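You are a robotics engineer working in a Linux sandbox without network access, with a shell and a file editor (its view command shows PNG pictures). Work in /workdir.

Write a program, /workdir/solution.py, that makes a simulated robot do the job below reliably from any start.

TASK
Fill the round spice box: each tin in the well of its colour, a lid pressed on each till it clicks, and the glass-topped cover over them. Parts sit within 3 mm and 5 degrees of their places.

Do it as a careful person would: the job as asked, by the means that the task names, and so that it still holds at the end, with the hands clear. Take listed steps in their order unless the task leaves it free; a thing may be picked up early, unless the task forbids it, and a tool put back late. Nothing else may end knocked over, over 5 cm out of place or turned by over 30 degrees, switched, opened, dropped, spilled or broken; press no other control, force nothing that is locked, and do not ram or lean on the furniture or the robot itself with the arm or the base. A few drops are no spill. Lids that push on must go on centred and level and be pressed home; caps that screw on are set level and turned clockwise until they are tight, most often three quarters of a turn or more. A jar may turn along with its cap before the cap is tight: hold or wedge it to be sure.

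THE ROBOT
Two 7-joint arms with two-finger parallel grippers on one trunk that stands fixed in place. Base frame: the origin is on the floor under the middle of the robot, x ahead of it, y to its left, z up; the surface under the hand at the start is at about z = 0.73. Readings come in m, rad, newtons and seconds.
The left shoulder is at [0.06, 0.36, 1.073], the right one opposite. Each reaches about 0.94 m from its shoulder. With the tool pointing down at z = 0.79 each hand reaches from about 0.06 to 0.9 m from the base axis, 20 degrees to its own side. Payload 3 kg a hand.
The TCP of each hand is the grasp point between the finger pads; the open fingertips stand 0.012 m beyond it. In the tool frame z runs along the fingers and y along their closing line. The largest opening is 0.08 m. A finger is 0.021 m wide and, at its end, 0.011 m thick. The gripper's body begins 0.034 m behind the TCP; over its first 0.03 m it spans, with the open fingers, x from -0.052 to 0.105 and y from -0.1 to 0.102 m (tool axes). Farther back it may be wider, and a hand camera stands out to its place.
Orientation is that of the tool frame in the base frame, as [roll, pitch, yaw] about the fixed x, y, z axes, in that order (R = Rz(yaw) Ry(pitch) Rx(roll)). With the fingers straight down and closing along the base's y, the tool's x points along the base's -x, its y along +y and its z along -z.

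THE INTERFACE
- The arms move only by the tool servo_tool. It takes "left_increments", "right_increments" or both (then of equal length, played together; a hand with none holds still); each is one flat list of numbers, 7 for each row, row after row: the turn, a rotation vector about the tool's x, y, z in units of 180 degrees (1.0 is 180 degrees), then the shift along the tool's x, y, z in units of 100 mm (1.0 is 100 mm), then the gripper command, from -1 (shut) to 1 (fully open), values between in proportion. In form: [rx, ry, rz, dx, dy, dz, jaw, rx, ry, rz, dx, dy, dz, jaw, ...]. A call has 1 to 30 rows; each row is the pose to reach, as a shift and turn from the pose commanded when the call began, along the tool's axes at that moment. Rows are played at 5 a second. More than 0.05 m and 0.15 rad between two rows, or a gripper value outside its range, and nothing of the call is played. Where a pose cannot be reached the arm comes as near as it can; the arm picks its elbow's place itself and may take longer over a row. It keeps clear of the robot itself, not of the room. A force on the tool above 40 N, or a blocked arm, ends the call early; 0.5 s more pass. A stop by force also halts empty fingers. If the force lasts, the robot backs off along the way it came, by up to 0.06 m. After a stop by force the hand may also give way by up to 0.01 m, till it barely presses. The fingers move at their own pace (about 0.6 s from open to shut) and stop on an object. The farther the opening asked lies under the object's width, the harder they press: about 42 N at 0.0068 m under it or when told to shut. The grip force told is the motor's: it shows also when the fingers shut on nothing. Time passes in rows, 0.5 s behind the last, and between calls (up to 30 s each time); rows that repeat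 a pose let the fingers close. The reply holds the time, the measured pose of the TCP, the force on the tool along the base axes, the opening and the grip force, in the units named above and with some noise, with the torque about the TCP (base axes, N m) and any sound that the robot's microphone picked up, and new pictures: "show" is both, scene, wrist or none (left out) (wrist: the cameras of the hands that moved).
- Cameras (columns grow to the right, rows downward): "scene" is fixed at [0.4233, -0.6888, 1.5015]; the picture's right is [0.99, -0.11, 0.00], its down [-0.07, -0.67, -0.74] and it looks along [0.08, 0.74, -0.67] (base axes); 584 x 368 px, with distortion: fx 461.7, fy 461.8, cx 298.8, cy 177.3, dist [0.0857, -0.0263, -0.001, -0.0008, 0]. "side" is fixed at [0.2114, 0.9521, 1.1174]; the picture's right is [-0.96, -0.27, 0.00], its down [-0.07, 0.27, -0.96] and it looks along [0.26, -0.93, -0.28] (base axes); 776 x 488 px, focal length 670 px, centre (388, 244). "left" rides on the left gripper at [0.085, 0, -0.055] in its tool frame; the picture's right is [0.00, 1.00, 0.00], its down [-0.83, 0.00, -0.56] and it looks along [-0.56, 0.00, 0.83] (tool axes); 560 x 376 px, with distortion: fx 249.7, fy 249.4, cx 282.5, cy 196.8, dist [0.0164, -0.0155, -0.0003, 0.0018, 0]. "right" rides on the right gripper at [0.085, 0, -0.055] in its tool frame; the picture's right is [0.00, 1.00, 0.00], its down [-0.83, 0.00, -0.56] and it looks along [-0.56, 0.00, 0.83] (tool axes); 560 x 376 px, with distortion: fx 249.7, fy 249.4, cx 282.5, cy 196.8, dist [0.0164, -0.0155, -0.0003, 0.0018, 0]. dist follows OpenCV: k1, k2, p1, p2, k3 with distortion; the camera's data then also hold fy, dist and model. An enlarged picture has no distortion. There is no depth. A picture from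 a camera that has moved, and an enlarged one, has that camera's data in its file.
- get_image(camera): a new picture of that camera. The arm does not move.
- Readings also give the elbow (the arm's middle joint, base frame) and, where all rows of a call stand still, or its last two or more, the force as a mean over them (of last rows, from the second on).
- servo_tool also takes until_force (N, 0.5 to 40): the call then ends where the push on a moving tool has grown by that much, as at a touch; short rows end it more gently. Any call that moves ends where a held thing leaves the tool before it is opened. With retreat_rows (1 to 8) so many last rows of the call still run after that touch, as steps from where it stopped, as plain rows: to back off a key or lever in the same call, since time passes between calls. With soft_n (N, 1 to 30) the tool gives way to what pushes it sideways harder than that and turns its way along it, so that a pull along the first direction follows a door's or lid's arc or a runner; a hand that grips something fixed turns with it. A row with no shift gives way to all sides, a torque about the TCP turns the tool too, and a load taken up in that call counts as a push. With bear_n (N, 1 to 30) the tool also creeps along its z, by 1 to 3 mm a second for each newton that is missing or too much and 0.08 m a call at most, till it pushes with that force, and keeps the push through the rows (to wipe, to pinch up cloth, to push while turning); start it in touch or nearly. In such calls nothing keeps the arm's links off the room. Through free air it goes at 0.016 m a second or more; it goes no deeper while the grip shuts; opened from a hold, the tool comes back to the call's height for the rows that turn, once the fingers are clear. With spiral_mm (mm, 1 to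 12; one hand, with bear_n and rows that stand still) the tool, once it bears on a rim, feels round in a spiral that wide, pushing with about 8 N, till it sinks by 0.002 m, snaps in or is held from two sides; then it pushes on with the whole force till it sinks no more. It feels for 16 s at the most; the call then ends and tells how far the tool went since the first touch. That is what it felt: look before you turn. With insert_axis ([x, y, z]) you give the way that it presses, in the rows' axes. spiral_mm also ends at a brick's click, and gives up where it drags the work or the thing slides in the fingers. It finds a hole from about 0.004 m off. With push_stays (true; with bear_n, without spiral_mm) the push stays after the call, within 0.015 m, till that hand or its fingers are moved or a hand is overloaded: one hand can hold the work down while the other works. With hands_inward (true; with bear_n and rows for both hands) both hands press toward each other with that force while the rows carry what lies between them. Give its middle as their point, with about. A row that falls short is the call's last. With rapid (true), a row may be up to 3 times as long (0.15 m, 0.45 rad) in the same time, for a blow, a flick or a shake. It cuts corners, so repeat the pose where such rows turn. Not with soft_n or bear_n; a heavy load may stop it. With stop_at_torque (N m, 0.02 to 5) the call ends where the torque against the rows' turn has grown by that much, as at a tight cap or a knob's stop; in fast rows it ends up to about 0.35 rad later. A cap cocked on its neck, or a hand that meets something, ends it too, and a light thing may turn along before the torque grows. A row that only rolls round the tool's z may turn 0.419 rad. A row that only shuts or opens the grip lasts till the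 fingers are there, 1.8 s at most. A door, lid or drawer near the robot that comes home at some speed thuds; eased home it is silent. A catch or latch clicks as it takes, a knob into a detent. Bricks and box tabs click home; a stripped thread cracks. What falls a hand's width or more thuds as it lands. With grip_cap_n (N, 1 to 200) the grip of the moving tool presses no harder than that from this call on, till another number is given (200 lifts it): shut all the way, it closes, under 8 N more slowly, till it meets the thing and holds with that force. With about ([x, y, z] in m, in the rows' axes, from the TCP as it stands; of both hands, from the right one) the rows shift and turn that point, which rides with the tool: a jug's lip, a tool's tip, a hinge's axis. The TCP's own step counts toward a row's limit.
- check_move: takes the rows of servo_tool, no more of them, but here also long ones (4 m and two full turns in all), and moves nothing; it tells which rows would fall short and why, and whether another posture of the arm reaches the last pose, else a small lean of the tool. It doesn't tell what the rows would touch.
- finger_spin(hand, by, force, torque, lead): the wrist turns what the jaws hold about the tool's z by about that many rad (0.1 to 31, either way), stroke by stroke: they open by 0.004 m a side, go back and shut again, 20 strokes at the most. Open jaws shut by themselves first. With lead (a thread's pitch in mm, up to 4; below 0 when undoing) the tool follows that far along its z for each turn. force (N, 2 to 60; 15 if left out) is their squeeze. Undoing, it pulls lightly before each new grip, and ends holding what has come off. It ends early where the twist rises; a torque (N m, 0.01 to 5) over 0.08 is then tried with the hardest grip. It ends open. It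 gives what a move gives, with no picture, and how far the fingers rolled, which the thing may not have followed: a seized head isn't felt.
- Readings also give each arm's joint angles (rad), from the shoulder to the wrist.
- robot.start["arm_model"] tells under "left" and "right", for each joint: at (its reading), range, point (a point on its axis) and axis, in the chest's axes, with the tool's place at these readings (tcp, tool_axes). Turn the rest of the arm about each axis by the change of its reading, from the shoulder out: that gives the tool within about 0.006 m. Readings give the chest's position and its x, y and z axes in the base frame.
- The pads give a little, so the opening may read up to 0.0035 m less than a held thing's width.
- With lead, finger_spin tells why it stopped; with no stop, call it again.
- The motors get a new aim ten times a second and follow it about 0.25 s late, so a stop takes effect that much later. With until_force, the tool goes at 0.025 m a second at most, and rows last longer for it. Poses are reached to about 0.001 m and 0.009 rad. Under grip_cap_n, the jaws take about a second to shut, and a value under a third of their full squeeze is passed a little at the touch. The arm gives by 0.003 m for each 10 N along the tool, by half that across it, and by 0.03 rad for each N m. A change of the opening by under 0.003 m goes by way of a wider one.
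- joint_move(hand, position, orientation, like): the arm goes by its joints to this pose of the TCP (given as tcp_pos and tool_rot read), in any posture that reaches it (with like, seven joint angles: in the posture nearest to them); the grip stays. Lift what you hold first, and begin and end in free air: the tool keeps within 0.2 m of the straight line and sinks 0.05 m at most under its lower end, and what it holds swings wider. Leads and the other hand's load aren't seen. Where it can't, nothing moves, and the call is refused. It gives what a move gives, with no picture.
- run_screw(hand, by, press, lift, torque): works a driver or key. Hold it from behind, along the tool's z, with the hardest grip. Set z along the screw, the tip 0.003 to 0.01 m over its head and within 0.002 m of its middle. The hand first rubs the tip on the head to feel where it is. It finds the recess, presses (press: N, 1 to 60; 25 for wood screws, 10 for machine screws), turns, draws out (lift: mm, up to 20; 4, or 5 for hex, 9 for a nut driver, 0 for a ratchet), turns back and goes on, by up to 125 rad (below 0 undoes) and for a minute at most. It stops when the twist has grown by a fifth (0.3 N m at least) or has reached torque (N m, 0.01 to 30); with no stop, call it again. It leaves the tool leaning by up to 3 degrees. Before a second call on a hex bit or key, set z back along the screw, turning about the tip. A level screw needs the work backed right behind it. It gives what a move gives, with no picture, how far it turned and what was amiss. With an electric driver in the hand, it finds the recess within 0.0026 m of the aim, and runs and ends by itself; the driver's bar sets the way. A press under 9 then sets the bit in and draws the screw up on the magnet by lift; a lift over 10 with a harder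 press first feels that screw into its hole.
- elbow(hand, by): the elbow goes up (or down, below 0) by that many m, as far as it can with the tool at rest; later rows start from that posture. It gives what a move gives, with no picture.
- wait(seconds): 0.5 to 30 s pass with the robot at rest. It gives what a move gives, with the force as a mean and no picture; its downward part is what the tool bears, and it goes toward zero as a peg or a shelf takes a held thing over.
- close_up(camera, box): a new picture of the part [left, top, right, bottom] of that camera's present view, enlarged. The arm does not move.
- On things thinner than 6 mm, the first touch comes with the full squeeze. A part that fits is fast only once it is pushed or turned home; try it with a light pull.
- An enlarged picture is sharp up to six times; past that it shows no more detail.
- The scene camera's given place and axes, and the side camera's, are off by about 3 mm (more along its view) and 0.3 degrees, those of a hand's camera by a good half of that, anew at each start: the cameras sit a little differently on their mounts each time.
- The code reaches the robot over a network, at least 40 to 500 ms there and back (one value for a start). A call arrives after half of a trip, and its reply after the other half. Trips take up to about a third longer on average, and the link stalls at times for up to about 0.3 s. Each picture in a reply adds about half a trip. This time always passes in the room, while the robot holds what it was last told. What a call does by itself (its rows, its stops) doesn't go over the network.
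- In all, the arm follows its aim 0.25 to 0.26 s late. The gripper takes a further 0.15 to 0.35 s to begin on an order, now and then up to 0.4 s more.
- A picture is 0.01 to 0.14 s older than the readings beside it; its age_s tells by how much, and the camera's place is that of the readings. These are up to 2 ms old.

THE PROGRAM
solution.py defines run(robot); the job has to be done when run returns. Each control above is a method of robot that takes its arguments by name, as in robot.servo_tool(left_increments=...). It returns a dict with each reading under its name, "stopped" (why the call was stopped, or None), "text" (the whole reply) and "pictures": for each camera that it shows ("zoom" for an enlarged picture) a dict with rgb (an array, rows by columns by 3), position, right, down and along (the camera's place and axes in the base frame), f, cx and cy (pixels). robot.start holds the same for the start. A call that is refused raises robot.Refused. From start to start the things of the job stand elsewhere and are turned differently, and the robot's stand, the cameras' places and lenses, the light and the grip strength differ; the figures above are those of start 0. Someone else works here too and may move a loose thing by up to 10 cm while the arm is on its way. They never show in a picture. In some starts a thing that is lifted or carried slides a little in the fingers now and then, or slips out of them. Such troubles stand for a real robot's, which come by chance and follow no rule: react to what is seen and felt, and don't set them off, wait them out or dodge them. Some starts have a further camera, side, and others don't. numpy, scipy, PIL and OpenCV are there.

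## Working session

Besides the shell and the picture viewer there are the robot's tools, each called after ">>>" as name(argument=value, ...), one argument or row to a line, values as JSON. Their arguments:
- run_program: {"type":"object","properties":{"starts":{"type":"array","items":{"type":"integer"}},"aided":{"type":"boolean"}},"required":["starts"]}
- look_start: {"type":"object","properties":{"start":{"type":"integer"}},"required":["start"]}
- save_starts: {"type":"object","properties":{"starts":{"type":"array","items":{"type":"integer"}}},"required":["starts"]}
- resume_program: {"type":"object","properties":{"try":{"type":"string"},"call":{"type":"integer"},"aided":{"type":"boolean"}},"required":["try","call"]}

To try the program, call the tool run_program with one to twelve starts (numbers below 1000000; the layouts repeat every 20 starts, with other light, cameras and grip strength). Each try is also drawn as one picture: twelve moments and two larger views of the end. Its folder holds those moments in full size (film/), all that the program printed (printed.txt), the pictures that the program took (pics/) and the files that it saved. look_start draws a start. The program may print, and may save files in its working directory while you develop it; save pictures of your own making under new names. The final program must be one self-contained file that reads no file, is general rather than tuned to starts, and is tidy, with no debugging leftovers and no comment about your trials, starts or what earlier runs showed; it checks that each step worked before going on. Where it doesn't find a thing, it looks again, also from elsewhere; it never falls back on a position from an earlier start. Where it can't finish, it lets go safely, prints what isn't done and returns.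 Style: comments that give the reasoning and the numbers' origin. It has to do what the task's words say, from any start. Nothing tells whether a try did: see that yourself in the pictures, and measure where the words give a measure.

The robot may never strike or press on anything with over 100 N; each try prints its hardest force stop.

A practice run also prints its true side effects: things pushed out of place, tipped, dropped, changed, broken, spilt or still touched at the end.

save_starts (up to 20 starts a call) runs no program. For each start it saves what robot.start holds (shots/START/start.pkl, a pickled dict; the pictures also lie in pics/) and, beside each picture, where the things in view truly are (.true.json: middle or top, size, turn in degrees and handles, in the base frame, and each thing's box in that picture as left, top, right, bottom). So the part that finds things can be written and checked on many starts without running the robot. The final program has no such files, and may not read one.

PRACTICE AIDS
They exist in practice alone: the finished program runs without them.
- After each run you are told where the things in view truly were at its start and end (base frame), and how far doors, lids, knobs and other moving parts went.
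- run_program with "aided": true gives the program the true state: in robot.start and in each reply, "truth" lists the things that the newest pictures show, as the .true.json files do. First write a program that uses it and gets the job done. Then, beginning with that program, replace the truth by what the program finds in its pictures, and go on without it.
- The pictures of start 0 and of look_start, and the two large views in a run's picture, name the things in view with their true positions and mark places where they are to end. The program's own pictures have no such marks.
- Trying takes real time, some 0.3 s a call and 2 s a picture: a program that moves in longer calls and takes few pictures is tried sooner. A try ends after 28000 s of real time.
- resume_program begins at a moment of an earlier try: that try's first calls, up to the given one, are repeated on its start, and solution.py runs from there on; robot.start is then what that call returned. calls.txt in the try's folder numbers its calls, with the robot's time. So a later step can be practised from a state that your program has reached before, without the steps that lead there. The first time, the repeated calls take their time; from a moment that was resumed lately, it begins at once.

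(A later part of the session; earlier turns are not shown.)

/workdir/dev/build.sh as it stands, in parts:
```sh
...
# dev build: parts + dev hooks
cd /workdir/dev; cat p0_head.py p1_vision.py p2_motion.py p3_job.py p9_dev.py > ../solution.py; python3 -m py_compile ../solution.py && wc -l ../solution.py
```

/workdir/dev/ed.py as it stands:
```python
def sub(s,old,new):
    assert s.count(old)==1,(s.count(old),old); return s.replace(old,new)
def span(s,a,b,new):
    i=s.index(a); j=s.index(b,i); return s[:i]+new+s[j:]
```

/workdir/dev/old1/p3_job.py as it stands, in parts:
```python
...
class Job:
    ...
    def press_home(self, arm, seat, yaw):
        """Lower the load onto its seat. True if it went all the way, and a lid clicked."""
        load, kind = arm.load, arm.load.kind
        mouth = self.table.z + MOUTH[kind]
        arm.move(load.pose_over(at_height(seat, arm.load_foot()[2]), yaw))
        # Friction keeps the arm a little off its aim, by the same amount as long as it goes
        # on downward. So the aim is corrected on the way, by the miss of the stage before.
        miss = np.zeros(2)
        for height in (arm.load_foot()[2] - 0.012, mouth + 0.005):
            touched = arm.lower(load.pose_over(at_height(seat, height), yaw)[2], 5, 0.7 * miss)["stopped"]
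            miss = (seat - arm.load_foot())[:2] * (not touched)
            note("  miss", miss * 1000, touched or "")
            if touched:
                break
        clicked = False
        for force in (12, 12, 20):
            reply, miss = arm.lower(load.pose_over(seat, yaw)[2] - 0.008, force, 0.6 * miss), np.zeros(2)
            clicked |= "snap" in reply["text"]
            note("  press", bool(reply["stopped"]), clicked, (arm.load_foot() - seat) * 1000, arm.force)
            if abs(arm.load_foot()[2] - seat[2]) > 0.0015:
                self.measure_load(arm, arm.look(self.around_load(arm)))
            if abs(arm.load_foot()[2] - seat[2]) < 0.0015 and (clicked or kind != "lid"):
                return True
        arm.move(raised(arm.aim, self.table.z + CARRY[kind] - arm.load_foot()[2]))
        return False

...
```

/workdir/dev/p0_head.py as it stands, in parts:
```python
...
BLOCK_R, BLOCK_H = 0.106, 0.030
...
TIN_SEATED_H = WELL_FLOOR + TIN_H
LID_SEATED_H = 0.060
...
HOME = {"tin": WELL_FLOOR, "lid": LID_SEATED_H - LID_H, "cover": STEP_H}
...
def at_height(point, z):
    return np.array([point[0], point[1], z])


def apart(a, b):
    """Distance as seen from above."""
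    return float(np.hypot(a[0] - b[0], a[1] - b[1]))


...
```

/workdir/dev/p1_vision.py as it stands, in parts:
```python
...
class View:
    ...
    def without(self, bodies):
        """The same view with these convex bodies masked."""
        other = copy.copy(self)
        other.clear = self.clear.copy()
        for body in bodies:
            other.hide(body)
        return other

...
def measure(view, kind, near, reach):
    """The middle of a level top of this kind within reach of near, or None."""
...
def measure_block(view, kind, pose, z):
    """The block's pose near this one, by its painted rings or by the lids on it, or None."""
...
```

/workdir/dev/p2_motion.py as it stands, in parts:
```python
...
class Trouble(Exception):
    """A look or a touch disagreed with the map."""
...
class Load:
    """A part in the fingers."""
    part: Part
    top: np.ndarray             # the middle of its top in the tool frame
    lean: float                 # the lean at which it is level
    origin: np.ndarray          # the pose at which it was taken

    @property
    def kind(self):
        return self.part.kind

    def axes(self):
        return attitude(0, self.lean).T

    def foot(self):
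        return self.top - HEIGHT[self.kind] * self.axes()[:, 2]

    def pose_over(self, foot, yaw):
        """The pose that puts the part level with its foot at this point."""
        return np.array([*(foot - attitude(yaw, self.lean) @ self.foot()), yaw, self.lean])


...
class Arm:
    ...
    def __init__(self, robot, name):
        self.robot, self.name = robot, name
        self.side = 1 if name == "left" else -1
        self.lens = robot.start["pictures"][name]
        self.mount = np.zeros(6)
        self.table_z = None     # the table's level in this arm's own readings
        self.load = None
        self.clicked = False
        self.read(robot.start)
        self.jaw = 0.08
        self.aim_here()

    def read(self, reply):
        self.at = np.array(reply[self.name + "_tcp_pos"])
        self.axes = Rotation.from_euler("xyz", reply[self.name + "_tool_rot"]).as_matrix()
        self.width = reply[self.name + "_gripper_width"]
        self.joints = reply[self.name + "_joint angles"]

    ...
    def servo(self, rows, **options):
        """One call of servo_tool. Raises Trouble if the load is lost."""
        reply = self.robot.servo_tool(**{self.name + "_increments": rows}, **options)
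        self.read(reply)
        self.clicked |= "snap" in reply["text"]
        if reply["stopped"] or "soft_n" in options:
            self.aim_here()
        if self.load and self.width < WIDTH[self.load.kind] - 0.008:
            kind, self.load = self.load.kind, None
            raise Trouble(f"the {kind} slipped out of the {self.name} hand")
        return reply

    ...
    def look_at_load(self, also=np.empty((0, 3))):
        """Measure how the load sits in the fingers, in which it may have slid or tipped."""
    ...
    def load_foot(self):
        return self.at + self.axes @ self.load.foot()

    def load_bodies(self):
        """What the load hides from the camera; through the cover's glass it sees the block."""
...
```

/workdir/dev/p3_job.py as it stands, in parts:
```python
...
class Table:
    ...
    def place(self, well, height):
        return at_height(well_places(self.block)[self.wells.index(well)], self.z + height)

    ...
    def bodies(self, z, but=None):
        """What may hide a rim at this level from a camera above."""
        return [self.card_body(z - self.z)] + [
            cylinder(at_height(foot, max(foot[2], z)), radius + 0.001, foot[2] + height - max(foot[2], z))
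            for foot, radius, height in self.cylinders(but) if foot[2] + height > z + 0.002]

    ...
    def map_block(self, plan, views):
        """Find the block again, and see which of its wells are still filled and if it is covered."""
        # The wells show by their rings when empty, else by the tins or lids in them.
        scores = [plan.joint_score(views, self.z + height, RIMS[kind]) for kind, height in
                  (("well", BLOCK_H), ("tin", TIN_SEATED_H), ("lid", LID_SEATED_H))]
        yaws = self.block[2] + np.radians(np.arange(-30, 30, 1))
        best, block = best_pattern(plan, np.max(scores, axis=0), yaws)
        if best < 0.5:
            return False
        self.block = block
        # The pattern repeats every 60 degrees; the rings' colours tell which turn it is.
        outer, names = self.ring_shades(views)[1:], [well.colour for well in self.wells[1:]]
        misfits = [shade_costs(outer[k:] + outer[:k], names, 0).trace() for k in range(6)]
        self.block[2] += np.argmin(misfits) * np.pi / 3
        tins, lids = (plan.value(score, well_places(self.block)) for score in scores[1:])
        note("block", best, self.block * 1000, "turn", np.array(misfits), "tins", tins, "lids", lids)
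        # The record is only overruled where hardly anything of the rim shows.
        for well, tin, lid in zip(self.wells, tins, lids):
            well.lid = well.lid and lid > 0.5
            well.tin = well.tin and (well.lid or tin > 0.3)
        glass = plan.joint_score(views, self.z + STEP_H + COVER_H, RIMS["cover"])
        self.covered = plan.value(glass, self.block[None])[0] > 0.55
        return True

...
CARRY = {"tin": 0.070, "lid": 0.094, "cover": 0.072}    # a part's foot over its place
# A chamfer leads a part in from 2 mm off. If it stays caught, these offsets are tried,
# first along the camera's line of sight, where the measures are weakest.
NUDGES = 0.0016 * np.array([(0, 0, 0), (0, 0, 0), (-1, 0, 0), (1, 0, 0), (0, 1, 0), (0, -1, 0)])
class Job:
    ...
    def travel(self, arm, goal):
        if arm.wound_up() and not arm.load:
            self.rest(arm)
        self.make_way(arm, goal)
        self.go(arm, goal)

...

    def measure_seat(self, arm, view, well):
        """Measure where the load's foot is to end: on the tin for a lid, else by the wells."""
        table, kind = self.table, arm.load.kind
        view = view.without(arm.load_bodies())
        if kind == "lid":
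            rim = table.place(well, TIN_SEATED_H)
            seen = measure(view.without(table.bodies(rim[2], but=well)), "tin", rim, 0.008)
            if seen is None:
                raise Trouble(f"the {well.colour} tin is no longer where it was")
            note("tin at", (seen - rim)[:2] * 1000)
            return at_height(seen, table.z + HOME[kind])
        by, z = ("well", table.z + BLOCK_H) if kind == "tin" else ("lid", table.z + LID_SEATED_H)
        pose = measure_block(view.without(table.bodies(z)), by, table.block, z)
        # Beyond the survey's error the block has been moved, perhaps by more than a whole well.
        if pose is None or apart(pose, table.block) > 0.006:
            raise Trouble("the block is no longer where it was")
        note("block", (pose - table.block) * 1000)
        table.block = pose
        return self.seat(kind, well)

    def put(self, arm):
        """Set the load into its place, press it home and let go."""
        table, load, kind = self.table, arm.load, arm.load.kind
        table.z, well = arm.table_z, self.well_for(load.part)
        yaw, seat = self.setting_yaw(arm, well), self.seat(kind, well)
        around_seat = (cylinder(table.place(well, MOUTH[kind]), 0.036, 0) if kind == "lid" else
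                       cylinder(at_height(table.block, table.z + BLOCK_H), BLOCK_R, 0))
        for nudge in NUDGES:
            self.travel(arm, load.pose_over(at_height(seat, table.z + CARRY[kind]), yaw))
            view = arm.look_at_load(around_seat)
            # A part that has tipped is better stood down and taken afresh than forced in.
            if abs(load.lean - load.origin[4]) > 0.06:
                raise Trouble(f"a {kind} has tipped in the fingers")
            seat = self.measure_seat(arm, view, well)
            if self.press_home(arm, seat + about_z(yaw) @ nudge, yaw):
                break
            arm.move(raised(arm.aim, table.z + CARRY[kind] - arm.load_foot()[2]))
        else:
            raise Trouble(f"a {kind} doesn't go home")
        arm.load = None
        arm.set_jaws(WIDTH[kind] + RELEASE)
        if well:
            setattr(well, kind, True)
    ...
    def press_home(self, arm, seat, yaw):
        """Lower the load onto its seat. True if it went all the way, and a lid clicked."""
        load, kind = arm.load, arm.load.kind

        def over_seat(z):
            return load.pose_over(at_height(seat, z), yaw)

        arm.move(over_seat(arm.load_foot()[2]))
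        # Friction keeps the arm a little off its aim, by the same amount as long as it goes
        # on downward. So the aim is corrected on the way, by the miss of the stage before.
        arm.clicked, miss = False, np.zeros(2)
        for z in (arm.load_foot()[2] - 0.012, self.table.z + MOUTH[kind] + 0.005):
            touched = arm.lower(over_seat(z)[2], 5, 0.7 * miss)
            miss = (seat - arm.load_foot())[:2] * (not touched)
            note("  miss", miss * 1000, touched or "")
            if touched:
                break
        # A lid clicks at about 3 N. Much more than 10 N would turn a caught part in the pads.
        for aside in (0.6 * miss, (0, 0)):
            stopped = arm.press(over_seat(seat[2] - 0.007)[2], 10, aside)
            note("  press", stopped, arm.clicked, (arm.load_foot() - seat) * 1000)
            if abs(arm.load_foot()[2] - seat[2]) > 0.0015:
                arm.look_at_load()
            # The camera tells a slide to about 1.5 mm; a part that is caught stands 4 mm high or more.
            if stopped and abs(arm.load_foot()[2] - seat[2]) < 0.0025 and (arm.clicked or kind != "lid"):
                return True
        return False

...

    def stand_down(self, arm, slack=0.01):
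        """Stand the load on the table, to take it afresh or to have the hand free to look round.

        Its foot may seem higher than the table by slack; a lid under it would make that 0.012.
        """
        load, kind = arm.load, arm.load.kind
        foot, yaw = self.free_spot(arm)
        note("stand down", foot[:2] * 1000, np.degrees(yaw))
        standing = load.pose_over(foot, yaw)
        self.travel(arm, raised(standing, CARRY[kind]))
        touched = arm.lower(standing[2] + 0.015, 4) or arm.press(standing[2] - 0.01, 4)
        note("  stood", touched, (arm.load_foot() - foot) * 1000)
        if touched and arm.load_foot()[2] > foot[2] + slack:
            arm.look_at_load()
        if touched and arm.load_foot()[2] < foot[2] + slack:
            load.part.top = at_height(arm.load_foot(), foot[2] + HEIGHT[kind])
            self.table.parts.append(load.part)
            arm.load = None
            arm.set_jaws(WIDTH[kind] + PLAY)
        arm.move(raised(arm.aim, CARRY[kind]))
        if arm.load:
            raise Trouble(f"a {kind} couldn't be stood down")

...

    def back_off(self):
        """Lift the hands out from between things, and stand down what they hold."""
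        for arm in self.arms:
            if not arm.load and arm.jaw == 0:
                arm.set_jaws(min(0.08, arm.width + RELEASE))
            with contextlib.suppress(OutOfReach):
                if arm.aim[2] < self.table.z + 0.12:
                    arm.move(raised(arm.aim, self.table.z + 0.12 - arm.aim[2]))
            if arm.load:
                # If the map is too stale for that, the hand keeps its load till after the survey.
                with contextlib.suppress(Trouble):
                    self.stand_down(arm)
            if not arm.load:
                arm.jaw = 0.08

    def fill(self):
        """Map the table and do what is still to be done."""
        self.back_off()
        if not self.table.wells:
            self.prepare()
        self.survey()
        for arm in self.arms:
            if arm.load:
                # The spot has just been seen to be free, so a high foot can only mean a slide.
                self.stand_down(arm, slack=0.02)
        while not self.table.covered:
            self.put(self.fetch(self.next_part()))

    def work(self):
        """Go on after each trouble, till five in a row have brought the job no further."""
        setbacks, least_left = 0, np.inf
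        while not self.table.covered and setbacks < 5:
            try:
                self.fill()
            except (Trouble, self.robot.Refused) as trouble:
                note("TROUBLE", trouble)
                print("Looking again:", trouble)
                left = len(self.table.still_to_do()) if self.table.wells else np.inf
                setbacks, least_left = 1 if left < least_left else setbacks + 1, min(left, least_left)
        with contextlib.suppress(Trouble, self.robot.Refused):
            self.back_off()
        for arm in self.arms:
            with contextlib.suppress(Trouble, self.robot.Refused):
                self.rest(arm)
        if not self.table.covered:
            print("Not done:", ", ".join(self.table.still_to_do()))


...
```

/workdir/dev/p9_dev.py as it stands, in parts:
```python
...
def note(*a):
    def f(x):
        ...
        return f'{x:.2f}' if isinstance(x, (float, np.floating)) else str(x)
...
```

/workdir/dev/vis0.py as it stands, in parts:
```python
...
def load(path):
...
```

View /workdir/dev/m0.png

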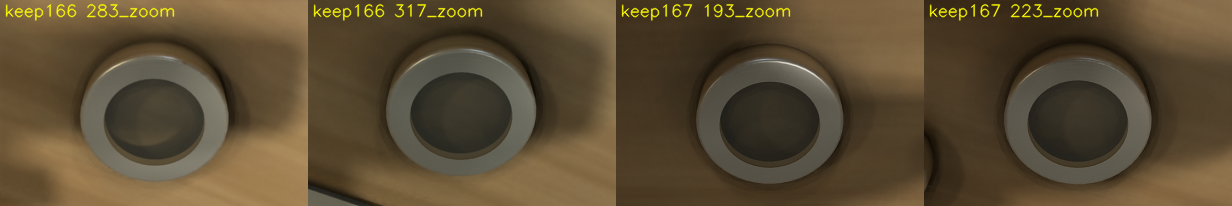

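```bash
cd /workdir/dev && mkdir -p old5 && cp p0_head.py p1_vision.py p2_motion.py p3_job.py old5/ && python3 - <<'EOF'
from ed import *
s=open('p2_motion.py').read()
s=sub(s,"""    origin: np.ndarray          # the pose at which it was taken
""","""    origin: np.ndarray          # the pose at which it was taken
    fast: bool = False          # a lid that has snapped onto its tin
""")
s=sub(s,"        self.clicked = False\n","")
s=sub(s,"""        self.clicked |= "snap" in reply["text"]
""","""        if self.load and "snap" in reply["text"]:
            self.load.fast = True
""")
open('p2_motion.py','w').write(s)

s=open('p3_job.py').read()
s=span(s,"    def measure_seat(self, arm, view, well):","    def put(self, arm):",'''    def measure_seat(self, arm, view, well):
        """Where the load's foot is to end, by the tin for a lid, else by the wells; or None."""
        table, kind = self.table, arm.load.kind
        view = view.without(arm.load_bodies())
        if kind == "lid":
            rim = table.place(well, TIN_SEATED_H)
            seen = measure(view.without(table.bodies(rim[2], but=well)), "tin", rim, 0.008)
            note("tin at", None if seen is None else (seen - rim)[:2] * 1000)
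            return None if seen is None else at_height(seen, table.z + HOME[kind])
        by, z = ("well", table.z + BLOCK_H) if kind == "tin" else ("lid", table.z + LID_SEATED_H)
        pose = measure_block(view.without(table.bodies(z)), by, table.block, z)
        # Beyond the survey's error the block has been moved, perhaps by more than a whole well.
        if pose is None or apart(pose, table.block) > 0.006:
            return None
        note("block", (pose - table.block) * 1000)
        table.block = pose
        return self.seat(kind, well)

''')
s=span(s,"        for nudge in NUDGES:","            if self.press_home(",'''        for attempt, nudge in enumerate(NUDGES):
            self.travel(arm, load.pose_over(at_height(seat, table.z + CARRY[kind]), yaw))
            view = arm.look_at_load(around_seat)
            seen = self.measure_seat(arm, view, well)
            if seen is not None:
                seat = seen
            elif kind == "lid" and attempt:
                # The tin has come up with the lid, which proves it fast. Both go back down.
                load.fast = True
            else:
                raise Trouble(f"the place for a {kind} is no longer where it was")
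            # A part that has tipped is better stood down and taken afresh than forced in.
            if abs(load.lean - load.origin[4]) > 0.06 and not load.fast:
                raise Trouble(f"a {kind} has tipped in the fingers")
''')
s=sub(s,"        arm.clicked, miss = False, np.zeros(2)\n","        miss = np.zeros(2)\n")
s=span(s,"""            note("  press", stopped""","        return False\n\n    def free_spot",'''            note("  press", stopped, load.fast, (arm.load_foot() - seat) * 1000)
            if abs(arm.load_foot()[2] - seat[2]) > 0.0015:
                arm.look_at_load()
            # The camera tells a slide to about 1.5 mm, and a part that is caught stands 4 mm high
            # or more. A lid that is fast is only caught if its tin stands on the block, 18 mm high.
            short = abs(arm.load_foot()[2] - seat[2])
            if (load.fast and short < 0.009) if kind == "lid" else (stopped and short < 0.0025):
                return True
''')
s=sub(s,"""                # The spot has just been seen to be free, so a high foot can only mean a slide.
                self.stand_down(arm, slack=0.02)
""","""                # The spot has just been seen to be free, so whatever touches is the load itself.
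                self.stand_down(arm, slack=np.inf)
""")
s=sub(s,'''    def back_off(self):
''','''    def back_off(self, slack=SLACK):
''')
s=sub(s,'''                with contextlib.suppress(Trouble):
                    self.stand_down(arm)
''','''                with contextlib.suppress(Trouble):
                    self.stand_down(arm, slack)
''')
s=sub(s,'''        with contextlib.suppress(Trouble, self.robot.Refused):
            self.back_off()
''','''        with contextlib.suppress(Trouble, self.robot.Refused):
            self.back_off(slack=np.inf)
''')
s=sub(s,'''    def stand_down(self, arm, slack=0.01):
        """Stand the load on the table, to take it afresh or to have the hand free to look round.

        Its foot may seem higher than the table by slack; a lid under it would make that 0.012.
        """
''','''    def stand_down(self, arm, slack=SLACK):
        """Stand the load on the table, to take it afresh or to have the hand free to look round."""
''')
s=sub(s,'''# A chamfer leads a part in from 2 mm off.''','''# A part that is stood down may seem this high above the table; a lid under it would make 0.012.
SLACK = 0.01
# A chamfer leads a part in from 2 mm off.''')
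open('p3_job.py','w').write(s)
EOF
grep -n clicked p*.py; sed -n '/def put(self/,/def free_spot/p' p3_job.py; sed -n '/def back_off/,$p' p3_job.py
```

```text
p3_job.py:483:        """Lower the load onto its seat. True if it went all the way, and a lid clicked."""
    def put(self, arm):
        """Set the load into its place, press it home and let go."""
        table, load, kind = self.table, arm.load, arm.load.kind
        table.z, well = arm.table_z, self.well_for(load.part)
        yaw, seat = self.setting_yaw(arm, well), self.seat(kind, well)
        around_seat = (cylinder(table.place(well, MOUTH[kind]), 0.036, 0) if kind == "lid" else
                       cylinder(at_height(table.block, table.z + BLOCK_H), BLOCK_R, 0))
        for attempt, nudge in enumerate(NUDGES):
            self.travel(arm, load.pose_over(at_height(seat, table.z + CARRY[kind]), yaw))
            view = arm.look_at_load(around_seat)
            seen = self.measure_seat(arm, view, well)
            if seen is not None:
                seat = seen
            elif kind == "lid" and attempt:
                # The tin has come up with the lid, which proves it fast. Both go back down.
                load.fast = True
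            else:
                raise Trouble(f"the place for a {kind} is no longer where it was")
            # A part that has tipped is better stood down and taken afresh than forced in.
            if abs(load.lean - load.origin[4]) > 0.06 and not load.fast:
                raise Trouble(f"a {kind} has tipped in the fingers")
            if self.press_home(arm, seat + about_z(yaw) @ nudge, yaw):
                break
            arm.move(raised(arm.aim, table.z + CARRY[kind] - arm.load_foot()[2]))
        else:
            raise Trouble(f"a {kind} doesn't go home")
        arm.load = None
        arm.set_jaws(WIDTH[kind] + RELEASE)
        if well:
            setattr(well, kind, True)
        arm.move(raised(arm.aim, 0.05))
        top = seat + HEIGHT[kind] * UP
        seen = measure(arm.look(cylinder(top, RADIUS[kind] + 0.008, 0)), kind, top, 0.004)
        note("left at", None if seen is None else (seen - top)[:2] * 1000)
        if seen is None:
            raise Trouble(f"a {kind} that was let go isn't seen in its place")
        table.covered = kind == "cover"

    def press_home(self, arm, seat, yaw):
        """Lower the load onto its seat. True if it went all the way, and a lid clicked."""
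        load, kind = arm.load, arm.load.kind

        def over_seat(z):
            return load.pose_over(at_height(seat, z), yaw)

        arm.move(over_seat(arm.load_foot()[2]))
        # Friction keeps the arm a little off its aim, by the same amount as long as it goes
        # on downward. So the aim is corrected on the way, by the miss of the stage before.
        miss = np.zeros(2)
        for z in (arm.load_foot()[2] - 0.012, self.table.z + MOUTH[kind] + 0.005):
            touched = arm.lower(over_seat(z)[2], 5, 0.7 * miss)
            miss = (seat - arm.load_foot())[:2] * (not touched)
            note("  miss", miss * 1000, touched or "")
            if touched:
                break
        # A lid clicks at about 3 N. Much more than 10 N would turn a caught part in the pads.
        for aside in (0.6 * miss, (0, 0)):
            stopped = arm.press(over_seat(seat[2] - 0.007)[2], 10, aside)
            note("  press", stopped, load.fast, (arm.load_foot() - seat) * 1000)
            if abs(arm.load_foot()[2] - seat[2]) > 0.0015:
                arm.look_at_load()
            # The camera tells a slide to about 1.5 mm, and a part that is caught stands 4 mm high
            # or more. A lid that is fast is only caught if its tin stands on the block, 18 mm high.
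            short = abs(arm.load_foot()[2] - seat[2])
            if (load.fast and short < 0.009) if kind == "lid" else (stopped and short < 0.0025):
                return True
        return False

    def free_spot(self, arm):
    def back_off(self, slack=SLACK):
        """Lift the hands out from between things, and stand down what they hold."""
        for arm in self.arms:
            if not arm.load and arm.jaw == 0:
                arm.set_jaws(min(0.08, arm.width + RELEASE))
            with contextlib.suppress(OutOfReach):
                if arm.aim[2] < self.table.z + 0.12:
                    arm.move(raised(arm.aim, self.table.z + 0.12 - arm.aim[2]))
            if arm.load:
                # If the map is too stale for that, the hand keeps its load till after the survey.
                with contextlib.suppress(Trouble):
                    self.stand_down(arm, slack)
            if not arm.load:
                arm.jaw = 0.08

    def fill(self):
        """Map the table and do what is still to be done."""
        self.back_off()
        if not self.table.wells:
            self.prepare()
        self.survey()
        for arm in self.arms:
            if arm.load:
                # The spot has just been seen to be free, so whatever touches is the load itself.
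                self.stand_down(arm, slack=np.inf)
        while not self.table.covered:
            self.put(self.fetch(self.next_part()))

    def work(self):
        """Go on after each trouble, till five in a row have brought the job no further."""
        setbacks, least_left = 0, np.inf
        while not self.table.covered and setbacks < 5:
            try:
                self.fill()
            except (Trouble, self.robot.Refused) as trouble:
                note("TROUBLE", trouble)
                print("Looking again:", trouble)
                left = len(self.table.still_to_do()) if self.table.wells else np.inf
                setbacks, least_left = 1 if left < least_left else setbacks + 1, min(left, least_left)
        with contextlib.suppress(Trouble, self.robot.Refused):
            self.back_off(slack=np.inf)
        for arm in self.arms:
            with contextlib.suppress(Trouble, self.robot.Refused):
                self.rest(arm)
        if not self.table.covered:
            print("Not done:", ", ".join(self.table.still_to_do()))


def run(robot):
    Job(robot).work()
```

```bash
cd /workdir/dev && python3 - <<'EOF'
from ed import *
s=open('p3_job.py').read()
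s=span(s,"            # The camera tells a slide to about 1.5 mm, and a part","        return False\n\n    def free_spot",'''            short = abs(arm.load_foot()[2] - seat[2])
            # The camera tells a slide to about 1.5 mm; a part that is caught stands 4 mm high or more.
            if kind != "lid" and stopped and short < 0.0025:
                return True
            # A lid that is fast is home, unless its tin stands on the block, 18 mm high.
            if kind == "lid" and load.fast and short < 0.009:
                return True
''')
open('p3_job.py','w').write(s)
EOF
cat > p8_deaf.py <<'EOF'


# ---- practice only: pretend that some clicks weren't heard
_press, _seen = Job.press_home, []
def _deaf_press(self, arm, seat, yaw):
    load = arm.load; new = not any(l is load for l in _seen)
    if new and load.kind == "lid": _seen.append(load)
    done = _press(self, arm, seat, yaw)
    if new and load.kind == "lid" and len(_seen) in (1, 3, 5, 7) and done:
        load.fast = False; note("IMITATED deaf"); return False
    return done
Job.press_home = _deaf_press
EOF
cat p0_head.py p1_vision.py p2_motion.py p3_job.py p8_deaf.py p9_dev.py > ../solution.py; python3 -m py_compile ../solution.py
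```

```text
(no output)
```

>>> run_program(
  starts=[143,144],
  aided=false,
)

```text
start 143: the program ran to its end; ended at 572 s after 332 calls; force stops 0; side effects: none; picture: runs/026_start143/film.png
truly, at the start (base frame, m): round spice block middle [0.388, 0.035, 0.745], turned -84.0 degrees; green cardamom tin middle [0.407, 0.236, 0.752], turned -116.0 degrees; red cloves tin middle [0.644, 0.274, 0.752], turned -10.0 degrees; yellow ginger tin middle [0.319, 0.289, 0.752], turned -113.0 degrees; blue cinnamon tin middle [0.493, 0.197, 0.752], turned -87.0 degrees; white pepper tin middle [0.309, 0.199, 0.752], turned -65.0 degrees; purple fennel tin middle [0.403, 0.308, 0.752], turned -89.0 degrees; black nutmeg tin middle [0.518, 0.275, 0.752], turned -65.0 degrees; glass-topped cover middle [0.402, -0.223, 0.768], turned -86.0 degrees; window lid middle [0.585, 0.193, 0.736], turned 102.0 degrees; window lid middle [0.556, 0.111, 0.736], turned 88.0 degrees; window lid middle [0.587, 0.041, 0.736], turned 93.0 degrees; window lid middle [0.555, -0.034, 0.736], turned 100.0 degrees; window lid middle [0.581, -0.299, 0.736], turned -116.0 degrees; window lid middle [0.576, -0.143, 0.736], turned 95.0 degrees; window lid middle [0.685, -0.284, 0.736], turned 48.0 degrees
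truly, at the end (base frame, m): round spice block middle [0.388, 0.035, 0.745], turned -84.0 degrees; green cardamom tin middle [0.388, 0.034, 0.764], turned -117.0 degrees; red cloves tin middle [0.395, -0.034, 0.764], turned 50.0 degrees; yellow ginger tin middle [0.449, 0.006, 0.764], turned -138.0 degrees; blue cinnamon tin middle [0.443, 0.074, 0.764], turned -87.0 degrees; white pepper tin middle [0.381, 0.102, 0.764], turned -65.0 degrees; purple fennel tin middle [0.326, 0.063, 0.764], turned -119.0 degrees; black nutmeg tin middle [0.332, -0.005, 0.764], turned -65.0 degrees; glass-topped cover middle [0.387, 0.034, 0.79], turned -85.0 degrees; window lid middle [0.388, 0.034, 0.784], turned 77.0 degrees; window lid middle [0.381, 0.102, 0.784], turned 69.0 degrees; window lid middle [0.443, 0.074, 0.784], turned 74.0 degrees; window lid middle [0.326, 0.063, 0.784], turned 70.0 degrees; window lid middle [0.395, -0.034, 0.784], turned -81.0 degrees; window lid middle [0.449, 0.006, 0.784], turned 71.0 degrees; window lid middle [0.332, -0.005, 0.784], turned 13.0 degrees
troubles 0 calls 333 pictures 77 real 436s cpu 28s

start 144: the program ran to its end; ended at 616 s after 346 calls; force stops 0; side effects: none; picture: runs/026_start144/film.png
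truly, at the start (base frame, m): round spice block middle [0.405, -0.029, 0.745], turned -92.0 degrees; green cardamom tin middle [0.513, 0.132, 0.752], turned -9.0 degrees; red cloves tin middle [0.569, 0.228, 0.752], turned -108.0 degrees; yellow ginger tin middle [0.277, 0.222, 0.752], turned -153.0 degrees; blue cinnamon tin middle [0.652, 0.252, 0.752], turned -140.0 degrees; white pepper tin middle [0.373, 0.143, 0.752], turned 51.0 degrees; purple fennel tin middle [0.37, 0.231, 0.752], turned -74.0 degrees; black nutmeg tin middle [0.448, 0.233, 0.752], turned -71.0 degrees; glass-topped cover middle [0.392, -0.271, 0.768], turned -89.0 degrees; window lid middle [0.601, 0.139, 0.736], turned 88.0 degrees; window lid middle [0.565, 0.06, 0.736], turned 76.0 degrees; window lid middle [0.575, -0.021, 0.736], turned 96.0 degrees; window lid middle [0.573, -0.104, 0.736], turned 83.0 degrees; window lid middle [0.59, -0.18, 0.736], turned 83.0 degrees; window lid middle [0.578, -0.261, 0.736], turned 71.0 degrees; window lid middle [0.581, -0.37, 0.736], turned 151.0 degrees
truly, at the end (base frame, m): round spice block middle [0.405, -0.029, 0.745], turned -92.0 degrees; green cardamom tin middle [0.404, -0.029, 0.764], turned -4.0 degrees; red cloves tin middle [0.402, -0.097, 0.764], turned -73.0 degrees; yellow ginger tin middle [0.462, -0.065, 0.764], turned 167.0 degrees; blue cinnamon tin middle [0.464, 0.003, 0.764], turned -139.0 degrees; white pepper tin middle [0.407, 0.038, 0.764], turned 52.0 degrees; purple fennel tin middle [0.346, 0.006, 0.764], turned -109.0 degrees; black nutmeg tin middle [0.344, -0.062, 0.764], turned -71.0 degrees; glass-topped cover middle [0.404, -0.029, 0.79], turned -89.0 degrees; window lid middle [0.404, -0.029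, 0.784], turned 112.0 degrees; window lid middle [0.407, 0.038, 0.784], turned 41.0 degrees; window lid middle [0.346, 0.006, 0.784], turned 122.0 degrees; window lid middle [0.464, 0.003, 0.784], turned 98.0 degrees; window lid middle [0.344, -0.062, 0.784], turned 113.0 degrees; window lid middle [0.462, -0.065, 0.784], turned 36.0 degrees; window lid middle [0.402, -0.097, 0.784], turned -164.0 degrees
Looking again: a tin is no longer where it was seen
troubles 1 calls 347 pictures 84 real 466s cpu 37s
```

```bash
cd /workdir && cat dev/final.sh && sh dev/final.sh && wc solution.py && awk 'length>110{print FILENAME": "FNR}' solution.py; grep -n "note(\|pickle\|IMITATED\|open(" solution.py; python3 -m py_compile solution.py && cp solution.py dev/final_v3.py; ls runs | tail -8; grep -h IMITATED runs/026_start14*/notes.txt
```

```text
#!/bin/sh
cd /workdir/dev; cat p0_head.py p1_vision.py p2_motion.py p3_job.py | grep -vE '^\s*note\(' > ../solution.py; python3 -m py_compile ../solution.py && wc -l ../solution.py
1397 ../solution.py
 1397  8747 68782 solution.py
025_start164
025_start165
025_start166
025_start167
025_start168
025_start169
026_start143
026_start144
314 #176 IMITATED deaf
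377 #215 IMITATED deaf
458 #265 IMITATED deaf
527 #304 IMITATED deaf
367 #200 IMITATED deaf
432 #239 IMITATED deaf
504 #279 IMITATED deaf
571 #318 IMITATED deaf
```

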